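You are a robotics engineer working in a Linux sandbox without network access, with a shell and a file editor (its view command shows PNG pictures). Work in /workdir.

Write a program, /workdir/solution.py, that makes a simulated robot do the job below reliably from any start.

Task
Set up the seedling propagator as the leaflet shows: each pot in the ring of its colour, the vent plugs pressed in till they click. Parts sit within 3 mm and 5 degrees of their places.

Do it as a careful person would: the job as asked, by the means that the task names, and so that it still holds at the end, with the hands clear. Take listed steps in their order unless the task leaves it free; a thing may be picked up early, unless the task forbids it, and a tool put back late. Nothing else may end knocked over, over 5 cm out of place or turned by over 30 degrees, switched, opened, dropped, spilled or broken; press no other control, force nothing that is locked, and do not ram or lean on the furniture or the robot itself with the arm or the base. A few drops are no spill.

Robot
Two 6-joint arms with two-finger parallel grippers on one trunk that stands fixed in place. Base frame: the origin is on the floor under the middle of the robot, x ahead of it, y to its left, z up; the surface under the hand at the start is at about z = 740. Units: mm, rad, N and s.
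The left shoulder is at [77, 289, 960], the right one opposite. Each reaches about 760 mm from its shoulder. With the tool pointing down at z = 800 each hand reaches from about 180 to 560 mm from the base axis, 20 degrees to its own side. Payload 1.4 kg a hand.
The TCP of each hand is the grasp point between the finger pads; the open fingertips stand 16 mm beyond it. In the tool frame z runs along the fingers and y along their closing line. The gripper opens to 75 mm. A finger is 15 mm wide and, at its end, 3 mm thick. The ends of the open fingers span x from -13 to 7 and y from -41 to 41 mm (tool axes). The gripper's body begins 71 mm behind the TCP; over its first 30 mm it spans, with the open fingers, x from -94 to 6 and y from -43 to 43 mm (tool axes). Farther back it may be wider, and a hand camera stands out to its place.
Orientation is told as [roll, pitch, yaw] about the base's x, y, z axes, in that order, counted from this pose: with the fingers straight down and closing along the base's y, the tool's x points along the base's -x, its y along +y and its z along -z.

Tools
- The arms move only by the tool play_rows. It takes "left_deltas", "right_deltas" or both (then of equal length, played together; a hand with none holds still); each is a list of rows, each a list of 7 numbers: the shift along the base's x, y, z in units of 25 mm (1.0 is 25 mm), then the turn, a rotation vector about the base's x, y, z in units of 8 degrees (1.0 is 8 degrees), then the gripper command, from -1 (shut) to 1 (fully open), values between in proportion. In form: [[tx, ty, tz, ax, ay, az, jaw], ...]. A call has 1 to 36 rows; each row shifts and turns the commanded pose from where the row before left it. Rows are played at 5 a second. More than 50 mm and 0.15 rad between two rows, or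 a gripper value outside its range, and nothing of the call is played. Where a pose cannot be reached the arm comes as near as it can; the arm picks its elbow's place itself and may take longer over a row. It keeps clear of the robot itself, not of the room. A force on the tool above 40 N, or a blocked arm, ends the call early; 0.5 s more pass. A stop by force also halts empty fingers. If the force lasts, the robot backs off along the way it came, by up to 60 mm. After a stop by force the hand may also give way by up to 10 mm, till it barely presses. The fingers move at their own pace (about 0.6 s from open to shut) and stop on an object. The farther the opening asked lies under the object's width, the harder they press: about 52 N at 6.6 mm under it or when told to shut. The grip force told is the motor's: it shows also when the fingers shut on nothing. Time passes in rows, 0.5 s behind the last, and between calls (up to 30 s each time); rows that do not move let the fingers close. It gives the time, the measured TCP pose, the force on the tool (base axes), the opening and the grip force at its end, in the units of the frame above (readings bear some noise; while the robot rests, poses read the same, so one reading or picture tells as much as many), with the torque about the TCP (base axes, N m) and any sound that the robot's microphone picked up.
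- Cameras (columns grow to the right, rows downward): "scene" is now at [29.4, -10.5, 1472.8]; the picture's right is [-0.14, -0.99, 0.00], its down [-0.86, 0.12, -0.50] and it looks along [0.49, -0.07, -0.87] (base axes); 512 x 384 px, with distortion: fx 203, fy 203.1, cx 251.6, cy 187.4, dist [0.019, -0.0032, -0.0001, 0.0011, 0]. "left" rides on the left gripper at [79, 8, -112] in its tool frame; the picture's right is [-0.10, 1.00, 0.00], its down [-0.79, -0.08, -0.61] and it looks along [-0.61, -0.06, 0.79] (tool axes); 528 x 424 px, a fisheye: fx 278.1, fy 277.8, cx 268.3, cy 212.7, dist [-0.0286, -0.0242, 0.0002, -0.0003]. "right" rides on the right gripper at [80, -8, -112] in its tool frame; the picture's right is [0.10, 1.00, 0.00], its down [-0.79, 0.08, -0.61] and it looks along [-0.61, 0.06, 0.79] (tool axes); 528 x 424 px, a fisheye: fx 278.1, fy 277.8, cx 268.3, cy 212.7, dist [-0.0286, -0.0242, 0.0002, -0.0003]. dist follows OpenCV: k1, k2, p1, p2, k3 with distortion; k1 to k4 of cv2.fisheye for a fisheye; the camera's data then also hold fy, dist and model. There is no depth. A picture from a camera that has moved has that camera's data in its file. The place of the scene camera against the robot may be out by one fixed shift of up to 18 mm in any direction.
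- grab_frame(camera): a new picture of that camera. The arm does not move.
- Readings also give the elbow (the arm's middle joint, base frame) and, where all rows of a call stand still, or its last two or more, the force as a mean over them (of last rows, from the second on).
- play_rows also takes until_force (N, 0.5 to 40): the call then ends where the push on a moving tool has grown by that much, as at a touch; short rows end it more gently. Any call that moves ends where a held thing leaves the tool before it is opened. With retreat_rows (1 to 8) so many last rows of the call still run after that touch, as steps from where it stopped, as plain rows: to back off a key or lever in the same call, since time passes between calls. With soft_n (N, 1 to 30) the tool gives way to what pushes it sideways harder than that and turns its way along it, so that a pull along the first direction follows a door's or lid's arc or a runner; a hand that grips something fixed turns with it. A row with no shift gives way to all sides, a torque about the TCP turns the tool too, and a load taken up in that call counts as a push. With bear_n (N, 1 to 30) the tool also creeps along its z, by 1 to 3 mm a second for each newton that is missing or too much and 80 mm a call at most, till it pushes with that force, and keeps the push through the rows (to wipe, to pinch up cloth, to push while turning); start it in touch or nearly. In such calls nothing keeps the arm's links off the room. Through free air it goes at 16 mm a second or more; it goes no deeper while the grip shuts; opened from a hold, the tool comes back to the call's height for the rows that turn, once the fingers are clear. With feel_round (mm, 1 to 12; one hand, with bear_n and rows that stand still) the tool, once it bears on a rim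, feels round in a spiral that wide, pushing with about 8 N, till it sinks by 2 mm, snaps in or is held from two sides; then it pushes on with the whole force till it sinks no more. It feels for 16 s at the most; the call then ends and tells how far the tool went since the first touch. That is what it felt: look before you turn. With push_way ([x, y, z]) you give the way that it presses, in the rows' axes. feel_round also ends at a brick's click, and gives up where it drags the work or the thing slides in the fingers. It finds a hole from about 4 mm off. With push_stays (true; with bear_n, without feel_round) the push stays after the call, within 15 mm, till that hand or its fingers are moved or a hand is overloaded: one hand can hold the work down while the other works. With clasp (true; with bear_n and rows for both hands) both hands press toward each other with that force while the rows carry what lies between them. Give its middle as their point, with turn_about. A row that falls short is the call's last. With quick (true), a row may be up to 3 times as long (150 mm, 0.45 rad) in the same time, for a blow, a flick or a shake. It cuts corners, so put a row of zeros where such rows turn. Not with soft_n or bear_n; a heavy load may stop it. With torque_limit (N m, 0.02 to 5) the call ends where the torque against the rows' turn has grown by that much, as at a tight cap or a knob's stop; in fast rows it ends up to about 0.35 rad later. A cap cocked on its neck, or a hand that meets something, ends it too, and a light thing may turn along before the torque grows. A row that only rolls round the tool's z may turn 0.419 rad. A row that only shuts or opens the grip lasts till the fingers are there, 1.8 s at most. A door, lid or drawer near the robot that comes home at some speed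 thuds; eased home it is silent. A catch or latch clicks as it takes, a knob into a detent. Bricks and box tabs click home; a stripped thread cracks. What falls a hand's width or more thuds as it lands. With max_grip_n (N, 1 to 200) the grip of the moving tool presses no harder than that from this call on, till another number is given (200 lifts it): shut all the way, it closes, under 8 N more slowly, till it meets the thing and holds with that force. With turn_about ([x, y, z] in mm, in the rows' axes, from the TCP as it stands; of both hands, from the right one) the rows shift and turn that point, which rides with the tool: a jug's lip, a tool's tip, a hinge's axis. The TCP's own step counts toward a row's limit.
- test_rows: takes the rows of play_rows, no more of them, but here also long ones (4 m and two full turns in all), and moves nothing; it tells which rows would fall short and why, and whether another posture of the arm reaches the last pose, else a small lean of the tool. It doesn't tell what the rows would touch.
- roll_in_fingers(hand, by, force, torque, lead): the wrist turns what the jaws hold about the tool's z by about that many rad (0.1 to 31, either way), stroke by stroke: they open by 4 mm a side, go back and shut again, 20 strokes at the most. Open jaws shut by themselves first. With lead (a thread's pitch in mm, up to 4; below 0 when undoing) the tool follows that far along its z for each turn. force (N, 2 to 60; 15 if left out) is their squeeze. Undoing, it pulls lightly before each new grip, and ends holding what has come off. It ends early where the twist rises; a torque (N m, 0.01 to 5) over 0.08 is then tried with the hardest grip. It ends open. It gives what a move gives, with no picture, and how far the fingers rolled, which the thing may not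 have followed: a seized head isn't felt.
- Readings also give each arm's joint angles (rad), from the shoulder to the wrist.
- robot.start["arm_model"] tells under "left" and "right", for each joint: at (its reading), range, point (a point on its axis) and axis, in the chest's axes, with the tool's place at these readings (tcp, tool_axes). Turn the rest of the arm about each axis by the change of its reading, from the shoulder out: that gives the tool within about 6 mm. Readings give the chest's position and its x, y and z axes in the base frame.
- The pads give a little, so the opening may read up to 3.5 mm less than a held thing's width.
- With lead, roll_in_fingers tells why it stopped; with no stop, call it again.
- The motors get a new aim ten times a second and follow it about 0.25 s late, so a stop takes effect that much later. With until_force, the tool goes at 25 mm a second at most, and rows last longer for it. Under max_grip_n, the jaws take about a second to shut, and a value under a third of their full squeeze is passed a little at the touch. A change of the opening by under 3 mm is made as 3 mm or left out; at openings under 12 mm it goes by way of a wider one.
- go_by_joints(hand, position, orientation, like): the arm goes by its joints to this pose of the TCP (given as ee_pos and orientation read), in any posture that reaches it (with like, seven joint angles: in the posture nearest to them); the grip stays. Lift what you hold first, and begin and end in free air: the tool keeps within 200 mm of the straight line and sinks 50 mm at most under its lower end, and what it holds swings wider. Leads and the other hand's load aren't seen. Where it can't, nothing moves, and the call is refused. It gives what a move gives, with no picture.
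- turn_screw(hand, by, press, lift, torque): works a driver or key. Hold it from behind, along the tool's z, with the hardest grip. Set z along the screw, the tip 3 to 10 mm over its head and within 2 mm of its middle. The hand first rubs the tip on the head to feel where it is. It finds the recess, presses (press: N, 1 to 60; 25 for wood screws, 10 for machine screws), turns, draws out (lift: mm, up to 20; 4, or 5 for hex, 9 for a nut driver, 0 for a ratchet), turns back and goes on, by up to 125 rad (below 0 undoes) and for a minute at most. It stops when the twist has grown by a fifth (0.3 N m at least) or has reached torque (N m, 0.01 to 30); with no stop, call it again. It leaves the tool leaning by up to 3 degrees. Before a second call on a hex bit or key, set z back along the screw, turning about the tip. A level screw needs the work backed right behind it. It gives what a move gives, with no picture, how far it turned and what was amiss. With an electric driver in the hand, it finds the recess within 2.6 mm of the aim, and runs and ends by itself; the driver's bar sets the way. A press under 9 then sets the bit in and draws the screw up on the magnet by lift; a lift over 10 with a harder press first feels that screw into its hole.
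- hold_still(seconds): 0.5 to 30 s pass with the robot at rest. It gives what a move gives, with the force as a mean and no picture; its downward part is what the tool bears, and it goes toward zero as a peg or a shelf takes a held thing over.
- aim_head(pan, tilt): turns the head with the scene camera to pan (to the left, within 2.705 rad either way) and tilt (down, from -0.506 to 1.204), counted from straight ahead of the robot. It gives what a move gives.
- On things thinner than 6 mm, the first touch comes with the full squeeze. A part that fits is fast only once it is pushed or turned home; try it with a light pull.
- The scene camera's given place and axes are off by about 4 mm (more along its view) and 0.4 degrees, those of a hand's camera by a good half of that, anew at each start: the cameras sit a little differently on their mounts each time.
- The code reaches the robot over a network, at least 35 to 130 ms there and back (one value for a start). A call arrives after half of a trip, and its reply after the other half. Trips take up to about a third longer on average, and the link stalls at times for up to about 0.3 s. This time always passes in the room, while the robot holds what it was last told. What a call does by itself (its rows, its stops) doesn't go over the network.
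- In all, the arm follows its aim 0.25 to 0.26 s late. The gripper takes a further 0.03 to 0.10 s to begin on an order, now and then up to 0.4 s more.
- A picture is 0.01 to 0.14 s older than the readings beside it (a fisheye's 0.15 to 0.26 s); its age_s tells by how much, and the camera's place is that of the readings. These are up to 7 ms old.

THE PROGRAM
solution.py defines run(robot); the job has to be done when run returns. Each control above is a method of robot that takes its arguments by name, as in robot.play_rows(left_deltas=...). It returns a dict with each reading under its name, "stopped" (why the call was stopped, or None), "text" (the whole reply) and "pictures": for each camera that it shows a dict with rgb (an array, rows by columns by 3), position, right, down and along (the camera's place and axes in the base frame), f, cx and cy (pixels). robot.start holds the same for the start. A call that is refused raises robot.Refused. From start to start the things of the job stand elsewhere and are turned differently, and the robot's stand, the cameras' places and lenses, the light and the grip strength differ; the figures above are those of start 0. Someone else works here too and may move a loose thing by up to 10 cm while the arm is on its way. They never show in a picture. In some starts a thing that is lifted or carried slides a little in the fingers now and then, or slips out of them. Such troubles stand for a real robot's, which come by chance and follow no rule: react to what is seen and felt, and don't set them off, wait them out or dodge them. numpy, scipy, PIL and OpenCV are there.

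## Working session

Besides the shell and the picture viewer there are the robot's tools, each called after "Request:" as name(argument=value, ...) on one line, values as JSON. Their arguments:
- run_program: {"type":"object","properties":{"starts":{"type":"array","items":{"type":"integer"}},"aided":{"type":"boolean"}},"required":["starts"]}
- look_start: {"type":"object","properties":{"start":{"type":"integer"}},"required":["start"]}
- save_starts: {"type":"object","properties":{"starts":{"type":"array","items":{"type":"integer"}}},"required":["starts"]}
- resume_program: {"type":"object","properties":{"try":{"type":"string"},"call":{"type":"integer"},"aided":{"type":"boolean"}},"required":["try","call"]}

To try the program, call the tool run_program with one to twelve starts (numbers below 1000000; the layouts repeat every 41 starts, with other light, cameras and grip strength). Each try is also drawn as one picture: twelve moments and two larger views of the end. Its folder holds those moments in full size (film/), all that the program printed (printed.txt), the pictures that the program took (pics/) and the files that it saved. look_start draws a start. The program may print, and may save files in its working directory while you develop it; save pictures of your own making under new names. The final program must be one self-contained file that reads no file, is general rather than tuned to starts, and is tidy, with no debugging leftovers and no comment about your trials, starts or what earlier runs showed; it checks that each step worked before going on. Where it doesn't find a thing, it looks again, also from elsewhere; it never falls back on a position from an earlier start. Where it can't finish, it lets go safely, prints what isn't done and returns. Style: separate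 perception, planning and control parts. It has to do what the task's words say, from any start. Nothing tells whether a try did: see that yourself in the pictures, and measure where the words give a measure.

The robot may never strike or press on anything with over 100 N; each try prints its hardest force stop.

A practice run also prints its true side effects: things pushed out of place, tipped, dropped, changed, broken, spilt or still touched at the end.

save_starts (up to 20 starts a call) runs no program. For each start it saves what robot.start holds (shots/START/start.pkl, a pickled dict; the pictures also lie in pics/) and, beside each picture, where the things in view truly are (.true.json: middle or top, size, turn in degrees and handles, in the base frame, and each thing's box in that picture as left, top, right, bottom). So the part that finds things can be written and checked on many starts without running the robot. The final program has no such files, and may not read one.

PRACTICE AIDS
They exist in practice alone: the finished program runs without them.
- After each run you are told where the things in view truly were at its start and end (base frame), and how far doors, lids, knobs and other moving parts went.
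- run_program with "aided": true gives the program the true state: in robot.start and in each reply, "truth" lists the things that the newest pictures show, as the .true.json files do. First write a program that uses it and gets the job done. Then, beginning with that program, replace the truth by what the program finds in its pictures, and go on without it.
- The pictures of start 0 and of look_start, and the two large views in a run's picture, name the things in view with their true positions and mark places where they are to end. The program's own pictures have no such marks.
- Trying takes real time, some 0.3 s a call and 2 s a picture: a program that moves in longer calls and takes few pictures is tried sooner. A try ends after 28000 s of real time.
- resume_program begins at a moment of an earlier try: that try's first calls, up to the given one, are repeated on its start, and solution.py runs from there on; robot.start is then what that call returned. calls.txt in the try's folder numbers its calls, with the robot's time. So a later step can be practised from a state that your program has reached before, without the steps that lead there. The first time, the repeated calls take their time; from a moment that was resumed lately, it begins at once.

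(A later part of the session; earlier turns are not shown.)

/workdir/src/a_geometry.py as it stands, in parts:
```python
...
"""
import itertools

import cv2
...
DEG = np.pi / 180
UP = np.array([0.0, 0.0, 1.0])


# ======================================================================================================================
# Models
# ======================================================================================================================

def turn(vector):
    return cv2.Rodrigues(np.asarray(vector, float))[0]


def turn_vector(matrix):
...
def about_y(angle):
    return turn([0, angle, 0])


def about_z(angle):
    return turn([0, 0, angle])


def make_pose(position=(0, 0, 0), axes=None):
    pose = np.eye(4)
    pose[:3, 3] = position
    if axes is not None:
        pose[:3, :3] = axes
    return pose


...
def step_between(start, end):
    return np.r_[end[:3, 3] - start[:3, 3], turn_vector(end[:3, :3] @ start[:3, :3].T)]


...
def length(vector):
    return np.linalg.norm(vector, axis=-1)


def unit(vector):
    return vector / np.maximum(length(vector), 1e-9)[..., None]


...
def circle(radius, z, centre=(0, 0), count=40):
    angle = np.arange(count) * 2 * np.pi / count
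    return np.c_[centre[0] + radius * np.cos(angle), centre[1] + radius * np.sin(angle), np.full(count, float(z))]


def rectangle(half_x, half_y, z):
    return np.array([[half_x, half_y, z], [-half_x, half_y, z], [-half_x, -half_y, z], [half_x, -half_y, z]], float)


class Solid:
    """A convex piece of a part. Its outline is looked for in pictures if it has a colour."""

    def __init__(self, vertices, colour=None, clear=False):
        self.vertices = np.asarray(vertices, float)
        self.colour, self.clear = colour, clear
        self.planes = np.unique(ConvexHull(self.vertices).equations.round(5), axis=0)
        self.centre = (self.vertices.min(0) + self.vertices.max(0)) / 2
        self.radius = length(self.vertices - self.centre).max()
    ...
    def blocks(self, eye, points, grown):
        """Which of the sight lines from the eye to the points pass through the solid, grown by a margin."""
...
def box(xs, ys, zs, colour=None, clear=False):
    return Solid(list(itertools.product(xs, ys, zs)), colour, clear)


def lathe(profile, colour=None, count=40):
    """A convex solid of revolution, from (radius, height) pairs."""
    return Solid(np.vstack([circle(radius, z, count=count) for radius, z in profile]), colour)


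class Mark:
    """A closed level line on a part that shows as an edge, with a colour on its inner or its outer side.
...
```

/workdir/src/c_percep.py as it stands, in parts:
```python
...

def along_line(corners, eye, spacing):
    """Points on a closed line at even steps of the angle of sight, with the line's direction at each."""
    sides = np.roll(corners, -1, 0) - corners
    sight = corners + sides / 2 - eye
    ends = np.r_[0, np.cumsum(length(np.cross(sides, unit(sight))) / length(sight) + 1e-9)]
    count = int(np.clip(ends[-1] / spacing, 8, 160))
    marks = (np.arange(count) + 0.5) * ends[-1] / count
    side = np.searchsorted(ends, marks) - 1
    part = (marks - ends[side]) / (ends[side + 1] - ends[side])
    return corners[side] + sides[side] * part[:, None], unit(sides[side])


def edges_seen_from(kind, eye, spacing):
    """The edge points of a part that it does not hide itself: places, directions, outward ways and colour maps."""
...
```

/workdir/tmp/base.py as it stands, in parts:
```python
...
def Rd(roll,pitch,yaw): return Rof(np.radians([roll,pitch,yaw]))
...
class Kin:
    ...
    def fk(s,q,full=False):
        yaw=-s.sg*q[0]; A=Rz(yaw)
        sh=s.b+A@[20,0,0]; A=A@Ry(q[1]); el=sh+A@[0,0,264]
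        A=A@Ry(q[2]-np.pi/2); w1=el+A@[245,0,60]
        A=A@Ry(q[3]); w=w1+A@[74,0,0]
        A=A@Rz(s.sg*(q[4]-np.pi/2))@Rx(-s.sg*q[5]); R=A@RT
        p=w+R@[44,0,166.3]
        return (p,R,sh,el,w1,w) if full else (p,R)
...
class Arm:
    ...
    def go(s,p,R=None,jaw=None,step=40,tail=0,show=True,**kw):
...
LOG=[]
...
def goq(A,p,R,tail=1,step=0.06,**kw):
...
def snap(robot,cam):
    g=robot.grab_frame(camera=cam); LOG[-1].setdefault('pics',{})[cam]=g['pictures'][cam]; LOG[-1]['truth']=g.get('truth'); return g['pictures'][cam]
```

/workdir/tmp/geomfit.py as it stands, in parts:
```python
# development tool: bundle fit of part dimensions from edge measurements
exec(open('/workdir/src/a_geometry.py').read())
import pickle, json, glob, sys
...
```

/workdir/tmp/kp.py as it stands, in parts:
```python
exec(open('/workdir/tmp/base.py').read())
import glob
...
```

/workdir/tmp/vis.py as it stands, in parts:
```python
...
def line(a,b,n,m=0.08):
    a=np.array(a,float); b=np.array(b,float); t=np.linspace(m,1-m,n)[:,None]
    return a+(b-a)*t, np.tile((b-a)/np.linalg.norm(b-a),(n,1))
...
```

```bash
cd /workdir && cat > src/b_models.py <<'E'


class Grip:
    """A way to hold a part: where, along which line the fingers close, and how low their tips go."""

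    def __init__(self, place, azimuth, width, low):
        self.place, self.azimuth, self.width, self.low = place, azimuth, width, low

    def tool(self, tilt):
        """The tool's pose in the part's frame, leaning by the tilt about the closing line."""
        axes = about_z(self.azimuth - np.pi / 2) @ about_y(-tilt) @ FINGERS_DOWN
        height = self.low + 7 * (np.cos(tilt) + abs(np.sin(tilt)))
        return make_pose(np.r_[self.place, height] - axes @ PAD_MIDDLE, axes)


class Kind:
    """The shape of a part. Its frame has the origin in the middle of its foot, x along its length and z up."""

    def __init__(self, name, solids, marks=(), grips=(), is_round=False):
        self.name, self.solids, self.marks, self.grips, self.is_round = name, solids, marks, grips, is_round
        self.vertices = np.vstack([solid.vertices for solid in solids])
        self.hull = box(*np.c_[self.vertices.min(0), self.vertices.max(0)])
        self.half, self.height = self.vertices[:, :2].max(0), self.vertices[:, 2].max()
        self.turns = np.array([make_pose(axes=about_z(a * DEG)) for a in range(0, 360, 15 if is_round else 180)])

    def edges(self, eye, spacing):
        """The edge points that the part does not hide itself: places, directions, outward ways and colours."""
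        found = []
        for solid in (solid for solid in self.solids if solid.colour):
            points, ways = along_line(solid.outline(eye), eye, spacing)
            outward = unit(np.cross(ways, points - eye))
            outward *= np.sign(((points - solid.centre) * outward).sum(1))[:, None]
            beside, keep = points + 0.8 * outward, np.ones(len(points), bool)
            for other in (other for other in self.solids if other is not solid):
                if other.colour == solid.colour:
                    keep &= ~other.blocks(eye, eye + 3 * (beside - eye), 0)
                elif not other.clear and not solid.clear:
                    keep &= ~other.blocks(eye, beside, 0)
            found.append((points[keep], ways[keep], outward[keep], np.full(keep.sum(), COLOURS.index(solid.colour))))
        for mark in (mark for mark in self.marks if eye[2] > mark.corners[0, 2] + 5):
            points, ways = along_line(mark.corners, eye, spacing)
            outward = np.cross(ways, UP)
            keep = mark.only * (unit(eye - points) * outward).sum(1) >= 0.08 * abs(mark.only)
            for other in (other for other in self.solids if not other.clear):
                keep &= ~other.blocks(eye, points + 2 * unit(eye - points), 0.3)
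            outward = outward if mark.inside else -outward
            found.append((points[keep], ways[keep], outward[keep], np.full(keep.sum(), COLOURS.index(mark.colour))))
        return [np.concatenate(column) for column in zip(*found)]


def bevelled_box(half_x, half_y, low, high, bevel, colour, clear=False):
    rings = [rectangle(half_x - dx, half_y - dy, z) for z in (low, high - bevel) for dx, dy in ((bevel, 0), (0, bevel))]
    return Solid(np.vstack([*rings, rectangle(half_x - bevel, half_y - bevel, high)]), colour, clear)


def make_tray():
    solids, grips = [bevelled_box(101, 66, 0, 34, 2.8, "green", clear=True)], []
    for side in (1, -1):
        for inner_x, inner_y, top in ((98.2, 63, 33.7), (91.1, 56.1, LEDGE)):
            solids += [box((side * inner_x, side * 100), (-65, 65), (0, top)),
                       box((-100, 100), (side * inner_y, side * 65), (0, top))]
        grips += [Grip((side * 96, 0), 0, 10, 12), Grip((0, side * 61), np.pi / 2, 10, 12)]
    marks = [Mark(rectangle(98.2, 63, 34), "light", False, -1), Mark(rectangle(98.2, 63, LEDGE), "light", True, -1),
             Mark(rectangle(91.1, 56.1, LEDGE), "light", False, -1),
             Mark(rectangle(91.1, 56.1, TRAY_FLOOR), "light", True, -1)]
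    return Kind("tray", solids, marks, grips)


def make_rack():
    solids, grips = [box((-89.25, 89.25), (-54.4, 54.4), (21, 24), "pale")], []
    for side in (1, -1):
        solids += [box((-3.5, 3.5), (side * 26, side * 52), (24, 44))]
        solids += [box((x - 4, x + 4), (side * 46, side * 53), (0, 21)) for x in (-84, 84)]
        grips += [Grip((0, side * 39), 0, 7, 28), Grip((0, side * 39), np.pi / 2, 26, 28)]
    marks = [Mark(circle(11.65, 24), "light", False, 1)]
    for colour, centre in RINGS.items():
        marks += [Mark(circle(24.4, 24, centre), colour, True), Mark(circle(19.1, 24, centre), colour, False, 1)]
    return Kind("rack", solids, marks, grips)


def make_dome():
    shell = Solid(np.vstack([rectangle(94.9, 59.8, 0), rectangle(94.9, 59.8, 10.3), rectangle(87.1, 53, ROOF)]),
                  "pale", clear=True)
    marks = [Mark(rectangle(94.9, 59.8, 10.3), "light", True, -1), Mark(rectangle(93.9, 58.8, 10.3), "light", False, 1)]
    for x in VENTS:
        marks += [Mark(circle(13.9, ROOF, (x, 0)), "green", True), Mark(circle(9.5, ROOF, (x, 0)), "green", False)]
    return Kind("dome", [shell, bevelled_box(6.2, 23.6, ROOF, 100, 1.2, "green")], marks,
                [Grip((0, 0), 0, 12.4, 83), Grip((0, 0), np.pi / 2, 47, 83)])


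def make_pot(colour):
    shade = "pale" if colour == "white" else colour
    solids = [lathe([(15, 0), (19.4, 35)], shade), lathe([(21, 35), (21, 44.7)], shade),
              lathe([(3, 44.7), (15, 56), (12, 68)], count=10)]
    return Kind(colour + " pot", solids, [Mark(circle(19.1, 44.7), "light", False, 1)], [Grip((0, 0), 0, 42, 31)], True)


def make_tube():
    solids = [lathe([(9.8, 0), (10.85, 1.1), (10.85, 43.7), (10.55, 44)], "dark")]
    return Kind("tube", solids, [Mark(circle(7.2, 43.2), "dark", True, -1)], [Grip((0, 0), 0, 22, 30)], True)


def make_float():
    solids = [lathe([(6, 0), (6.75, 0.7), (6.75, 30.3), (2.9, 31.3)], "coral"), lathe([(2.9, 31), (2.9, 50)], "coral"),
              lathe([(2.9, 48.8), (5.85, 52.2), (5.85, 65.3), (5.1, 66)], "coral")]
    return Kind("float", solids, [], [Grip((0, 0), 0, 12, 52)], True)


def make_plug():
    solids = [lathe([(13.9, STUB), (13.9, 18.5), (12.4, 20)], "red"), lathe([(9, 0), (9, STUB)], count=12)]
    marks = [Mark(circle(9.6, 20), "dark", True), Mark(circle(7.9, 20), "dark", False)]
    return Kind("plug", solids, marks, [Grip((0, 0), 0, 28, 9.5)], True)


class OpenFingers:
    """The outline of the open fingers, as the hand's own camera sees it."""
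    name, solids = "fingers", ()
    OUTLINE = np.array([[-46.9, 1.95, -32.8], [-7.05, 0, 13.9], [7.9, 0, 14.1], [6.6, 3.04, 12], [6.1, 7.72, -12.1],
                        [7.3, 22.65, -51.3]])

    def __init__(self, opening):
        self.outlines = [(self.OUTLINE + [0, opening / 2, 0]) * [1, side, 1] for side in (1, -1)]

    def edges(self, eye, spacing):
        found = []
        for outline, k in itertools.product(self.outlines, (0, 3, 4)):
            points = np.linspace(outline[k], outline[k + 1], 32)[3:-3]
            ways = np.tile(unit(outline[k + 1] - outline[k]), (len(points), 1))
            outward = unit(np.cross(ways, points - eye))
            outward *= np.sign(outward[:, 1] * outline[0, 1]) [:, None] * (1 if k else -1)
            found.append((points, ways, outward, np.full(len(points), COLOURS.index("dark"))))
        return [np.concatenate(column) for column in zip(*found)]


# Level cuts through a finger: z, the ends in x, and the thickness.
FINGER_CUTS = np.array([[15, -7, 8, 3], [-12, -29, 7, 8], [-51, -62, 7, 23], [-70, -80, 7, 24]], float)


@functools.lru_cache(maxsize=None)
def hand_kind(opening):
    """The fingers and the gripper's body in the tool's frame."""
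    solids = [box((-94, 8), (-60, 60), (-101, -68))]
    for side, cuts in itertools.product((1, -1), (FINGER_CUTS[:2], FINGER_CUTS[1:])):
        solids.append(Solid([(x, side * (opening / 2 + y), z) for z, *xs, thick in cuts for x in xs for y in (0, thick)]))
    return Kind("hand", solids)


@functools.lru_cache(maxsize=None)
def hand_points(opening):
    """Points on the fingers, and on the body and the camera with some room around them, in the tool's frame."""
    points = []
    for z in (15, 11, 6, 0, -8, -18, -30, -45, -60):
        back, front, thick = (np.interp(-z, -FINGER_CUTS[:, 0], FINGER_CUTS[:, k]) for k in (1, 2, 3))
        points += [(x, side * (opening / 2 + y), z) for x in np.linspace(back, front, 3) for y in (0, thick)
                   for side in (1, -1)]
    points += itertools.product(np.linspace(-102, 14, 5), np.linspace(-64, 64, 6), [-64])
    points += itertools.product([-102, 14], np.linspace(-64, 64, 6), [-105])
    points += itertools.product([40, 65, 88, 110], [-36, -18, 0, 18, 36], [-88, -115, -145])
    return np.array(points, float)


class Arm:
    """The kinematics of one arm."""
    LIMITS = np.array([[-2.583, 3.019], [-1.536, 2.059], [0.35, 3.054], [-1.536, 1.536], [0.035, 3.107], [-2.059, 2.059]])
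    STIFFNESS = 1000 * np.array([80.0, 80, 80, 10, 10, 10])
    SHOULDER, UPPER, FORE, WRIST, TOOL = 20, 264, np.array([245, 0, 60]), 74, np.array([44, 0, 166.3])
    FLANGE = np.array([[0, 0, 1], [0, 1, 0], [-1, 0, 0]], float)

    def __init__(self, side):
        self.side, self.sign = side, 1 if side == "left" else -1
        self.base = np.array([60.0, 300 * self.sign, 960])

    def chain(self, joints):
        """The tool's pose, and the twist that each joint gives it (velocity at the origin, then the axis)."""
        ways = np.array([[0, 0, -self.sign], [0, 1, 0], [0, 1, 0], [0, 1, 0], [0, 0, self.sign], [-self.sign, 0, 0]])
        links = [[self.SHOULDER, 0, 0], [0, 0, self.UPPER], self.FORE, [self.WRIST, 0, 0], [0, 0, 0],
                 self.FLANGE @ self.TOOL]
        point, axes, points, lines = self.base, np.eye(3), [], []
        for angle, way, link in zip(joints - np.array([0, 0, 1, 0, 1, 0]) * np.pi / 2, ways, links):
            points.append(point)
            lines.append(axes @ way)
            axes = axes @ turn(angle * way)
            point = point + axes @ link
        return make_pose(point, axes @ self.FLANGE), np.c_[np.cross(points, lines), lines].T

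    def forward(self, joints):
        return self.chain(joints)[0]

    def jacobian(self, joints, point):
        """How a point that rides with the tool shifts, and how the tool turns, with each joint."""
        twists = self.chain(joints)[1]
        return np.vstack([twists[:3] + np.cross(twists[3:].T, point).T, twists[3:]])

    def inverse(self, poses):
        """The joints for one or many poses of the tool; the arm is stretched where a pose is out of reach."""
        axes = poses[..., :3, :3]
        x, y, z = np.moveaxis(poses[..., :3, 3] - axes @ self.TOOL - self.base, -1, 0)
        yaw = np.arctan2(y, x)
        cos, sin, flange = np.cos(yaw)[..., None], np.sin(yaw)[..., None], axes @ self.FLANGE.T
        ahead, aside = cos * flange[..., 0, :] + sin * flange[..., 1, :], cos * flange[..., 1, :] - sin * flange[..., 0, :]
        pitch = np.arctan2(-flange[..., 2, 0], ahead[..., 0])
        out, up = np.hypot(x, y) - self.SHOULDER - self.WRIST * np.cos(pitch), z + self.WRIST * np.sin(pitch)
        fore = length(self.FORE)
        bend = np.arccos(np.clip((out ** 2 + up ** 2 - self.UPPER ** 2 - fore ** 2) / (2 * self.UPPER * fore), -1, 1))
        shoulder = np.arctan2(out, up) - np.arctan2(fore * np.sin(bend), self.UPPER + fore * np.cos(bend))
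        elbow = bend + np.arctan2(self.FORE[2], self.FORE[0])
        return np.stack([-self.sign * yaw, shoulder, elbow, pitch - shoulder - elbow + np.pi / 2,
                         np.pi / 2 + self.sign * np.arcsin(np.clip(aside[..., 0], -1, 1)),
                         -self.sign * np.arctan2(-aside[..., 2], aside[..., 1])], -1)

    def margin(self, joints):
        """How far the joints are from the nearest limit; the stretched arm counts as one."""
        return np.minimum(joints - self.LIMITS[:, 0], self.LIMITS[:, 1] - joints).min(-1)
E
python - <<'E'
s=open('/workdir/src/a_geometry.py').read()
s=s.replace("import itertools\n","import functools\nimport itertools\n")
s=s.replace('''UP = np.array([0.0, 0.0, 1.0])
''','''UP = np.array([0.0, 0.0, 1.0])
FINGERS_DOWN = np.diag([-1.0, 1.0, -1.0])
PAD_MIDDLE = np.array([1.0, 0.0, 8.0])

# The kit's measures that say where the parts go.
TRAY_FLOOR, LEDGE, ROOF, STUB = 3.0, 24.4, 78.5, 6.0
RINGS = {"yellow": (56, 27), "white": (56, -27), "blue": (-56, 27), "orange": (-56, -27)}
VENTS = (55.0, -55.0)

COLOURS = ["green", "blue", "yellow", "orange", "coral", "red", "pale", "white", "light", "dark"]
''')
s=s.replace('''class Solid:''','''def along_line(corners, eye, spacing):
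    """Points on a closed line at even steps of the angle of sight, with the line's direction at each."""
    sides = np.roll(corners, -1, 0) - corners
    sight = corners + sides / 2 - eye
    ends = np.r_[0, np.cumsum(length(np.cross(sides, unit(sight))) / length(sight) + 1e-9)]
    count = int(np.clip(ends[-1] / spacing, 8, 160))
    marks = (np.arange(count) + 0.5) * ends[-1] / count
    side = np.searchsorted(ends, marks) - 1
    part = (marks - ends[side]) / (ends[side + 1] - ends[side])
    return corners[side] + sides[side] * part[:, None], unit(sides[side])


class Solid:''',1)
open('/workdir/src/a_geometry.py','w').write(s)
E
cp src/c_percep.py tmp/c_percep_old.py
cat > tmp/t.py <<'E'
exec(open('src/a_geometry.py').read()); exec(open('src/b_models.py').read())
ns={}; exec(open('tmp/base.py').read(),ns)
for side in('left','right'):
    A=Arm(side); k=ns['Kin'](side); q=np.array([.3,.4,1.4,.8,1.3,.5]); T=A.forward(q); p,R=k.fk(q)
    print(abs(T[:3,3]-p).max(),abs(T[:3,:3]-R).max(),abs(A.inverse(T)-q).max(),abs(A.inverse(np.array([T,T]))-q).max())
    J=A.jacobian(q,T[:3,3]); Jn=np.array([step_between(T,A.forward(q+1e-6*np.eye(6)[j]))/1e-6 for j in range(6)]).T; print(abs(J-Jn).max())
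print(hand_points(30).shape,[len(k.edges(np.array([100,50,200.]),0.011)[0]) for k in(make_tray(),make_rack(),make_dome(),make_pot('white'),make_tube(),make_float(),make_plug(),OpenFingers(75))])
E
python tmp/t.py
```

```text
1.4210854715202004e-14 0.0 4.440892098500626e-16 4.440892098500626e-16
0.00020998683737616375
1.4210854715202004e-14 0.0 4.440892098500626e-16 4.440892098500626e-16
0.00020998683737616375
(210, 3) [448, 476, 424, 78, 55, 51, 81, 156]
```

```bash
cd /workdir && cp tmp/base.py solution.py && cat >> solution.py <<'E'
def run(robot):
    arms=[Arm(robot,'left'),Arm(robot,'right')]
    for A in arms: goq(A,[230,430*A.k.sg,1000],Rd(0,0,0),step=0.09)
    for A in arms:
        s=A.k.sg
        for p,o in(((430,400*s,970),(0,-10,0)),((400,160*s,970),(0,-10,-10*s)),((230,120*s,980),(0,0,-10*s)),((230,430*s,1000),(0,0,0))):
            goq(A,p,Rd(*o),step=0.09); snap(robot,A.n)
    pickle.dump((robot.start,LOG),open('log.pkl','wb'))
E
```

```text
(no output)
```

Request:
run_program(starts=[0,5,12,15,17,26], aided=true)

```text
start 0: the program ran to its end; ended at 26 s after 18 calls; force stops 0; side effects: none; picture: runs/010_start0/film.png
truly, at the start (base frame, mm): green water tray middle [534.0, 18.0, 757.0], turned 86.0 degrees; grey pot rack middle [478.0, -238.0, 762.0], turned -9.0 degrees; clear dome middle [644.0, 265.0, 790.0], turned 29.0 degrees; orange seedling pot middle [284.0, -409.0, 774.0], turned 91.0 degrees; white seedling pot middle [303.0, -332.0, 773.0], turned 23.0 degrees; blue seedling pot middle [482.0, -370.0, 774.0], turned 145.0 degrees; yellow seedling pot middle [388.0, -355.0, 773.0], turned 88.0 degrees; black gauge tube middle [374.0, 205.0, 762.0], turned -94.0 degrees; orange float middle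 [352.0, 103.0, 773.0], turned 80.0 degrees; red vent plug middle [344.0, -164.0, 750.0], turned 85.0 degrees; red vent plug middle [321.0, 248.0, 750.0], turned 52.0 degrees; orange seal ring middle [425.0, -725.0, 742.0], turned 90.0 degrees; sealed seedling dish middle [345.0, 420.0, 748.0], turned 90.0 degrees; moss brick middle [465.0, 420.0, 748.0], turned -2.0 degrees; green filter cap middle [530.0, -720.0, 778.0], turned -90.0 degrees; yellow filter screen middle [425.0, -805.0, 769.0], turned 90.0 degrees
truly, at the end (base frame, mm): green water tray middle [534.0, 18.0, 757.0], turned 86.0 degrees; grey pot rack middle [478.0, -238.0, 762.0], turned -9.0 degrees; clear dome middle [644.0, 265.0, 790.0], turned 29.0 degrees; orange seedling pot middle [284.0, -409.0, 774.0], turned 91.0 degrees; white seedling pot middle [303.0, -332.0, 773.0], turned 23.0 degrees; blue seedling pot middle [482.0, -370.0, 774.0], turned 145.0 degrees; yellow seedling pot middle [388.0, -355.0, 773.0], turned 88.0 degrees; black gauge tube middle [374.0, 205.0, 762.0], turned -94.0 degrees; orange float middle [352.0, 103.0, 773.0], turned 80.0 degrees; red vent plug middle [344.0, -164.0, 750.0], turned 85.0 degrees; red vent plug middle [321.0, 248.0, 750.0], turned 52.0 degrees; sealed seedling dish middle [345.0, 420.0, 748.0], turned 90.0 degrees; white seedling box right front ear middle [317.0, 513.0, 741.0], turned to -0.0 degrees (shut 90.0, open 0.0); white seedling box right side middle [406.0, 513.0, 741.0], turned to 0.0 degrees (shut 90.0, open 0.0); white seedling box inner wall middle [272.0, 620.0, 741.0], turned to 0.0 degrees (shut 90.0, open 0.0); white seedling box wall top middle [295.0, 620.0, 741.0], turned to -0.0 degrees (shut 90.0, open 0.0)
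truly, parts that move: white seedling box right front ear turns from 90 (shut) to 0 (open) degrees: -0 at the start, -0 to -0 on the way, -0 at the end; white seedling box right side turns from 90 (shut) to 0 (open) degrees: 0 at the start, 0 to 0 on the way, 0 at the end; white seedling box inner wall turns from 90 (shut) to 0 (open) degrees: 0 at the start, 0 to 0 on the way, 0 at the end; white seedling box wall top turns from 90 (shut) to 0 (open) degrees: -0 at the start, -0 to -0 on the way, -0 at the end; white seedling box right back ear turns from 90 (shut) to 0 (open) degrees: 0 at the start, 0 to 0 on the way, 0 at the end

start 5: the program ran to its end; ended at 24 s after 18 calls; force stops 0; side effects: none; picture: runs/010_start5/film.png
truly, at the start (base frame, mm): green water tray middle [650.0, -119.0, 757.0], turned -158.0 degrees; grey pot rack middle [711.0, -406.0, 762.0], turned 153.0 degrees; clear dome middle [705.0, 143.0, 790.0], turned -133.0 degrees; orange seedling pot middle [488.0, -72.0, 774.0], turned -84.0 degrees; white seedling pot middle [483.0, -211.0, 773.0], turned -56.0 degrees; blue seedling pot middle [441.0, -292.0, 774.0], turned 50.0 degrees; yellow seedling pot middle [504.0, -390.0, 773.0], turned -51.0 degrees; black gauge tube middle [398.0, -42.0, 762.0], turned 74.0 degrees; orange float middle [472.0, 71.0, 773.0], turned 74.0 degrees; red vent plug middle [546.0, 54.0, 750.0], turned 151.0 degrees; red vent plug middle [530.0, 125.0, 750.0], turned -13.0 degrees; white seedling box inner wall middle [422.0, 520.0, 741.0], turned to 0.0 degrees (shut 90.0, open 0.0); white seedling box wall top middle [445.0, 520.0, 741.0], turned to -0.0 degrees (shut 90.0, open 0.0); white seedling box right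 front ear middle [467.0, 413.0, 741.0], turned to -0.0 degrees (shut 90.0, open 0.0); white seedling box front wall middle [469.0, 520.0, 741.0], turned to -0.0 degrees (shut 90.0, open 0.0); sealed seedling dish middle [495.0, 320.0, 748.0], turned 90.0 degrees
truly, at the end (base frame, mm): green water tray middle [650.0, -119.0, 757.0], turned -158.0 degrees; grey pot rack middle [711.0, -406.0, 762.0], turned 153.0 degrees; clear dome middle [705.0, 143.0, 790.0], turned -133.0 degrees; orange seedling pot middle [488.0, -72.0, 774.0], turned -84.0 degrees; white seedling pot middle [483.0, -211.0, 773.0], turned -56.0 degrees; blue seedling pot middle [441.0, -292.0, 774.0], turned 50.0 degrees; yellow seedling pot middle [504.0, -390.0, 773.0], turned -51.0 degrees; black gauge tube middle [398.0, -42.0, 762.0], turned 74.0 degrees; orange float middle [472.0, 71.0, 773.0], turned 74.0 degrees; red vent plug middle [546.0, 54.0, 750.0], turned 151.0 degrees; red vent plug middle [530.0, 125.0, 750.0], turned -13.0 degrees; white seedling box inner wall middle [422.0, 520.0, 741.0], turned to 0.0 degrees (shut 90.0, open 0.0); white seedling box wall top middle [445.0, 520.0, 741.0], turned to -0.0 degrees (shut 90.0, open 0.0); white seedling box right front ear middle [467.0, 413.0, 741.0], turned to -0.0 degrees (shut 90.0, open 0.0); white seedling box front wall middle [469.0, 520.0, 741.0], turned to -0.0 degrees (shut 90.0, open 0.0); sealed seedling dish middle [495.0, 320.0, 748.0], turned 90.0 degrees
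truly, parts that move: white seedling box inner wall turns from 90 (shut) to 0 (open) degrees: 0 at the start, 0 to 0 on the way, 0 at the end; white seedling box wall top turns from 90 (shut) to 0 (open) degrees: -0 at the start, -0 to -0 on the way, -0 at the end; white seedling box right front ear turns from 90 (shut) to 0 (open) degrees: -0 at the start, -0 to -0 on the way, -0 at the end; white seedling box front wall turns from 90 (shut) to 0 (open) degrees: -0 at the start, -0 to -0 on the way, -0 at the end; white seedling box right side turns from 90 (shut) to 0 (open) degrees: 0 at the start, 0 to 0 on the way, 0 at the end; white seedling box right back ear turns from 90 (shut) to 0 (open) degrees: 0 at the start, 0 to 0 on the way, 0 at the end

start 12: the program ran to its end; ended at 28 s after 18 calls; force stops 0; side effects: none; picture: runs/010_start12/film.png
truly, at the start (base frame, mm): green water tray middle [407.0, -199.0, 757.0], turned -105.0 degrees; grey pot rack middle [419.0, -578.0, 762.0], turned -113.0 degrees; clear dome middle [468.0, 84.0, 790.0], turned 107.0 degrees; orange seedling pot middle [359.0, -382.0, 774.0], turned -44.0 degrees; white seedling pot middle [245.0, -58.0, 773.0], turned 175.0 degrees; blue seedling pot middle [286.0, -361.0, 774.0], turned 3.0 degrees; yellow seedling pot middle [669.0, -478.0, 773.0], turned -84.0 degrees; black gauge tube middle [323.0, 162.0, 762.0], turned -37.0 degrees; orange float middle [347.0, 43.0, 773.0], turned 85.0 degrees; red vent plug middle [542.0, -78.0, 750.0], turned 37.0 degrees; red vent plug middle [268.0, -116.0, 750.0], turned -165.0 degrees; sealed seedling dish middle [345.0, 270.0, 748.0], turned 90.0 degrees; moss brick middle [465.0, 270.0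, 748.0], turned -2.0 degrees; white seedling box right front ear middle [317.0, 363.0, 741.0], turned to -0.0 degrees (shut 90.0, open 0.0); white seedling box right side middle [406.0, 363.0, 741.0], turned to 0.0 degrees (shut 90.0, open 0.0)
truly, at the end (base frame, mm): green water tray middle [407.0, -199.0, 757.0], turned -105.0 degrees; grey pot rack middle [419.0, -578.0, 762.0], turned -113.0 degrees; clear dome middle [468.0, 84.0, 790.0], turned 107.0 degrees; orange seedling pot middle [359.0, -382.0, 774.0], turned -44.0 degrees; white seedling pot middle [245.0, -58.0, 773.0], turned 175.0 degrees; blue seedling pot middle [286.0, -361.0, 774.0], turned 3.0 degrees; yellow seedling pot middle [669.0, -478.0, 773.0], turned -84.0 degrees; black gauge tube middle [323.0, 162.0, 762.0], turned -37.0 degrees; orange float middle [347.0, 43.0, 773.0], turned 85.0 degrees; red vent plug middle [542.0, -78.0, 750.0], turned 37.0 degrees; red vent plug middle [268.0, -116.0, 750.0], turned -165.0 degrees; white seedling box inner wall middle [272.0, 470.0, 741.0], turned to 0.0 degrees (shut 90.0, open 0.0); white seedling box wall top middle [295.0, 470.0, 741.0], turned to -0.0 degrees (shut 90.0, open 0.0); white seedling box front wall middle [319.0, 470.0, 741.0], turned to -0.0 degrees (shut 90.0, open 0.0); white seedling box right front ear middle [317.0, 363.0, 741.0], turned to -0.0 degrees (shut 90.0, open 0.0); white seedling box left front ear middle [317.0, 577.0, 741.0], turned to -0.0 degrees (shut 90.0, open 0.0)
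truly, parts that move: white seedling box right front ear turns from 90 (shut) to 0 (open) degrees: -0 at the start, -0 to -0 on the way, -0 at the end; white seedling box right side turns from 90 (shut) to 0 (open) degrees: 0 at the start, 0 to 0 on the way, 0 at the end; white seedling box inner wall turns from 90 (shut) to 0 (open) degrees: 0 at the start, 0 to 0 on the way, 0 at the end; white seedling box wall top turns from 90 (shut) to 0 (open) degrees: -0 at the start, -0 to -0 on the way, -0 at the end; white seedling box front wall turns from 90 (shut) to 0 (open) degrees: -0 at the start, -0 to -0 on the way, -0 at the end; white seedling box left front ear turns from 90 (shut) to 0 (open) degrees: -0 at the start, -0 to -0 on the way, -0 at the end; white seedling box right back ear turns from 90 (shut) to 0 (open) degrees: 0 at the start, 0 to 0 on the way, 0 at the end; white seedling box back wall turns from 90 (shut) to 0 (open) degrees: -0 at the start, -0 to -0 on the way, -0 at the end

start 15: the program ran to its end; ended at 25 s after 18 calls; force stops 0; side effects: none; picture: runs/010_start15/film.png
truly, at the start (base frame, mm): green water tray middle [621.0, 53.0, 757.0], turned -172.0 degrees; grey pot rack middle [676.0, -250.0, 762.0], turned -10.0 degrees; clear dome middle [543.0, 348.0, 790.0], turned -4.0 degrees; orange seedling pot middle [655.0, -121.0, 774.0], turned -66.0 degrees; white seedling pot middle [460.0, -106.0, 773.0], turned 105.0 degrees; blue seedling pot middle [521.0, -293.0, 774.0], turned -121.0 degrees; yellow seedling pot middle [427.0, 59.0, 773.0], turned 53.0 degrees; black gauge tube middle [407.0, 137.0, 762.0], turned -39.0 degrees; orange float middle [420.0, 182.0, 773.0], turned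 122.0 degrees; red vent plug middle [396.0, -5.0, 750.0], turned -152.0 degrees; red vent plug middle [673.0, 198.0, 750.0], turned -179.0 degrees; sealed seedling dish middle [495.0, 470.0, 748.0], turned 90.0 degrees; white seedling box right front ear middle [467.0, 563.0, 741.0], turned to -0.0 degrees (shut 90.0, open 0.0); orange seal ring middle [575.0, -675.0, 742.0], turned 90.0 degrees; moss brick middle [615.0, 470.0, 748.0], turned -2.0 degrees
truly, at the end (base frame, mm): green water tray middle [621.0, 53.0, 757.0], turned -172.0 degrees; grey pot rack middle [676.0, -250.0, 762.0], turned -10.0 degrees; clear dome middle [543.0, 348.0, 790.0], turned -4.0 degrees; orange seedling pot middle [655.0, -121.0, 774.0], turned -66.0 degrees; white seedling pot middle [460.0, -106.0, 773.0], turned 105.0 degrees; blue seedling pot middle [521.0, -293.0, 774.0], turned -121.0 degrees; yellow seedling pot middle [427.0, 59.0, 773.0], turned 53.0 degrees; black gauge tube middle [407.0, 137.0, 762.0], turned -39.0 degrees; orange float middle [420.0, 182.0, 773.0], turned 122.0 degrees; red vent plug middle [396.0, -5.0, 750.0], turned -152.0 degrees; red vent plug middle [673.0, 198.0, 750.0], turned -179.0 degrees; sealed seedling dish middle [495.0, 470.0, 748.0], turned 90.0 degrees; white seedling box right front ear middle [467.0, 563.0, 741.0], turned to -0.0 degrees (shut 90.0, open 0.0); white seedling box inner wall middle [421.0, 670.0, 741.0], turned to 0.0 degrees (shut 90.0, open 0.0); white seedling box wall top middle [445.0, 670.0, 741.0], turned to -0.0 degrees (shut 90.0, open 0.0); white seedling box front wall middle [469.0, 670.0, 741.0], turned to -0.0 degrees (shut 90.0, open 0.0)
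truly, parts that move: white seedling box right front ear turns from 90 (shut) to 0 (open) degrees: -0 at the start, -0 to -0 on the way, -0 at the end; white seedling box inner wall turns from 90 (shut) to 0 (open) degrees: 0 at the start, 0 to 0 on the way, 0 at the end; white seedling box wall top turns from 90 (shut) to 0 (open) degrees: -0 at the start, -0 to -0 on the way, -0 at the end; white seedling box front wall turns from 90 (shut) to 0 (open) degrees: -0 at the start, -0 to -0 on the way, -0 at the end; white seedling box right side turns from 90 (shut) to 0 (open) degrees: 0 at the start, 0 to 0 on the way, 0 at the end

start 17: the program ran to its end; ended at 26 s after 18 calls; force stops 0; side effects: none; picture: runs/010_start17/film.png
truly, at the start (base frame, mm): green water tray middle [601.0, 8.0, 757.0], turned -94.0 degrees; grey pot rack middle [489.0, -468.0, 762.0], turned 114.0 degrees; clear dome middle [447.0, 164.0, 790.0], turned 87.0 degrees; orange seedling pot middle [326.0, -286.0, 774.0], turned 172.0 degrees; white seedling pot middle [506.0, -177.0, 773.0], turned -54.0 degrees; blue seedling pot middle [347.0, -441.0, 774.0], turned -26.0 degrees; yellow seedling pot middle [395.0, -293.0, 773.0], turned -94.0 degrees; black gauge tube middle [474.0, -94.0, 762.0], turned -84.0 degrees; orange float middle [434.0, -78.0, 773.0], turned 125.0 degrees; red vent plug middle [349.0, 72.0, 750.0], turned -8.0 degrees; red vent plug middle [296.0, 150.0, 750.0], turned 133.0 degrees; sealed seedling dish middle [345.0, 320.0, 748.0], turned 90.0 degrees; moss brick middle [465.0, 320.0, 748.0], turned -2.0 degrees; white seedling box right front ear middle [317.0, 413.0, 741.0], turned to -0.0 degrees (shut 90.0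, open 0.0); white seedling box right side middle [406.0, 413.0, 741.0], turned to 0.0 degrees (shut 90.0, open 0.0); white seedling box right back ear middle [493.0, 413.0, 741.0], turned to 0.0 degrees (shut 90.0, open 0.0)
truly, at the end (base frame, mm): green water tray middle [601.0, 8.0, 757.0], turned -94.0 degrees; grey pot rack middle [489.0, -468.0, 762.0], turned 114.0 degrees; clear dome middle [447.0, 164.0, 790.0], turned 87.0 degrees; orange seedling pot middle [326.0, -286.0, 774.0], turned 172.0 degrees; white seedling pot middle [506.0, -177.0, 773.0], turned -54.0 degrees; blue seedling pot middle [347.0, -441.0, 774.0], turned -26.0 degrees; yellow seedling pot middle [395.0, -293.0, 773.0], turned -94.0 degrees; black gauge tube middle [474.0, -94.0, 762.0], turned -84.0 degrees; orange float middle [434.0, -78.0, 773.0], turned 125.0 degrees; red vent plug middle [349.0, 72.0, 750.0], turned -8.0 degrees; red vent plug middle [296.0, 150.0, 750.0], turned 133.0 degrees; white seedling box right front ear middle [317.0, 413.0, 741.0], turned to -0.0 degrees (shut 90.0, open 0.0); white seedling box inner wall middle [272.0, 520.0, 741.0], turned to 0.0 degrees (shut 90.0, open 0.0); white seedling box wall top middle [295.0, 520.0, 741.0], turned to -0.0 degrees (shut 90.0, open 0.0); white seedling box front wall middle [319.0, 520.0, 741.0], turned to -0.0 degrees (shut 90.0, open 0.0); sealed seedling dish middle [345.0, 320.0, 748.0], turned 90.0 degrees
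truly, parts that move: white seedling box right front ear turns from 90 (shut) to 0 (open) degrees: -0 at the start, -0 to -0 on the way, -0 at the end; white seedling box right side turns from 90 (shut) to 0 (open) degrees: 0 at the start, 0 to 0 on the way, 0 at the end; white seedling box right back ear turns from 90 (shut) to 0 (open) degrees: 0 at the start, 0 to 0 on the way, 0 at the end; white seedling box inner wall turns from 90 (shut) to 0 (open) degrees: 0 at the start, 0 to 0 on the way, 0 at the end; white seedling box wall top turns from 90 (shut) to 0 (open) degrees: -0 at the start, -0 to -0 on the way, -0 at the end; white seedling box front wall turns from 90 (shut) to 0 (open) degrees: -0 at the start, -0 to -0 on the way, -0 at the end

start 26: the program ran to its end; ended at 24 s after 18 calls; force stops 0; side effects: none; picture: runs/010_start26/film.png
truly, at the start (base frame, mm): green water tray middle [566.0, -204.0, 757.0], turned -77.0 degrees; grey pot rack middle [744.0, -514.0, 762.0], turned 34.0 degrees; clear dome middle [656.0, 73.0, 790.0], turned 91.0 degrees; orange seedling pot middle [509.0, -475.0, 774.0], turned -8.0 degrees; white seedling pot middle [555.0, -397.0, 773.0], turned 20.0 degrees; blue seedling pot middle [427.0, -378.0, 774.0], turned 126.0 degrees; yellow seedling pot middle [699.0, -297.0, 773.0], turned -10.0 degrees; black gauge tube middle [448.0, 129.0, 762.0], turned 169.0 degrees; orange float middle [455.0, -62.0, 773.0], turned 104.0 degrees; red vent plug middle [401.0, -168.0, 750.0], turned -45.0 degrees; red vent plug middle [402.0, 74.0, 750.0], turned -113.0 degrees; white seedling box inner wall middle [371.0, 470.0, 741.0], turned to 0.0 degrees (shut 90.0, open 0.0);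 white seedling box wall top middle [395.0, 470.0, 741.0], turned to -0.0 degrees (shut 90.0, open 0.0); white seedling box right front ear middle [417.0, 363.0, 741.0], turned to -0.0 degrees (shut 90.0, open 0.0); white seedling box front wall middle [419.0, 470.0, 741.0], turned to -0.0 degrees (shut 90.0, open 0.0); sealed seedling dish middle [445.0, 270.0, 748.0], turned 90.0 degrees
truly, at the end (base frame, mm): green water tray middle [566.0, -204.0, 757.0], turned -77.0 degrees; grey pot rack middle [744.0, -514.0, 762.0], turned 34.0 degrees; clear dome middle [656.0, 73.0, 790.0], turned 91.0 degrees; orange seedling pot middle [509.0, -475.0, 774.0], turned -8.0 degrees; white seedling pot middle [555.0, -397.0, 773.0], turned 20.0 degrees; blue seedling pot middle [427.0, -378.0, 774.0], turned 126.0 degrees; yellow seedling pot middle [699.0, -297.0, 773.0], turned -10.0 degrees; black gauge tube middle [448.0, 129.0, 762.0], turned 169.0 degrees; orange float middle [455.0, -62.0, 773.0], turned 104.0 degrees; red vent plug middle [401.0, -168.0, 750.0], turned -45.0 degrees; red vent plug middle [402.0, 74.0, 750.0], turned -113.0 degrees; white seedling box inner wall middle [371.0, 470.0, 741.0], turned to 0.0 degrees (shut 90.0, open 0.0); white seedling box wall top middle [395.0, 470.0, 741.0], turned to -0.0 degrees (shut 90.0, open 0.0); white seedling box front wall middle [419.0, 470.0, 741.0], turned to -0.0 degrees (shut 90.0, open 0.0); white seedling box right front ear middle [417.0, 363.0, 741.0], turned to -0.0 degrees (shut 90.0, open 0.0); white seedling box left front ear middle [417.0, 577.0, 741.0], turned to -0.0 degrees (shut 90.0, open 0.0)
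truly, parts that move: white seedling box inner wall turns from 90 (shut) to 0 (open) degrees: 0 at the start, 0 to 0 on the way, 0 at the end; white seedling box wall top turns from 90 (shut) to 0 (open) degrees: -0 at the start, -0 to -0 on the way, -0 at the end; white seedling box right front ear turns from 90 (shut) to 0 (open) degrees: -0 at the start, -0 to -0 on the way, -0 at the end; white seedling box front wall turns from 90 (shut) to 0 (open) degrees: -0 at the start, -0 to -0 on the way, -0 at the end; white seedling box left front ear turns from 90 (shut) to 0 (open) degrees: -0 at the start, -0 to -0 on the way, -0 at the end; white seedling box right side turns from 90 (shut) to 0 (open) degrees: 0 at the start, 0 to 0 on the way, 0 at the end; white seedling box right back ear turns from 90 (shut) to 0 (open) degrees: 0 at the start, 0 to 0 on the way, 0 at the end
```

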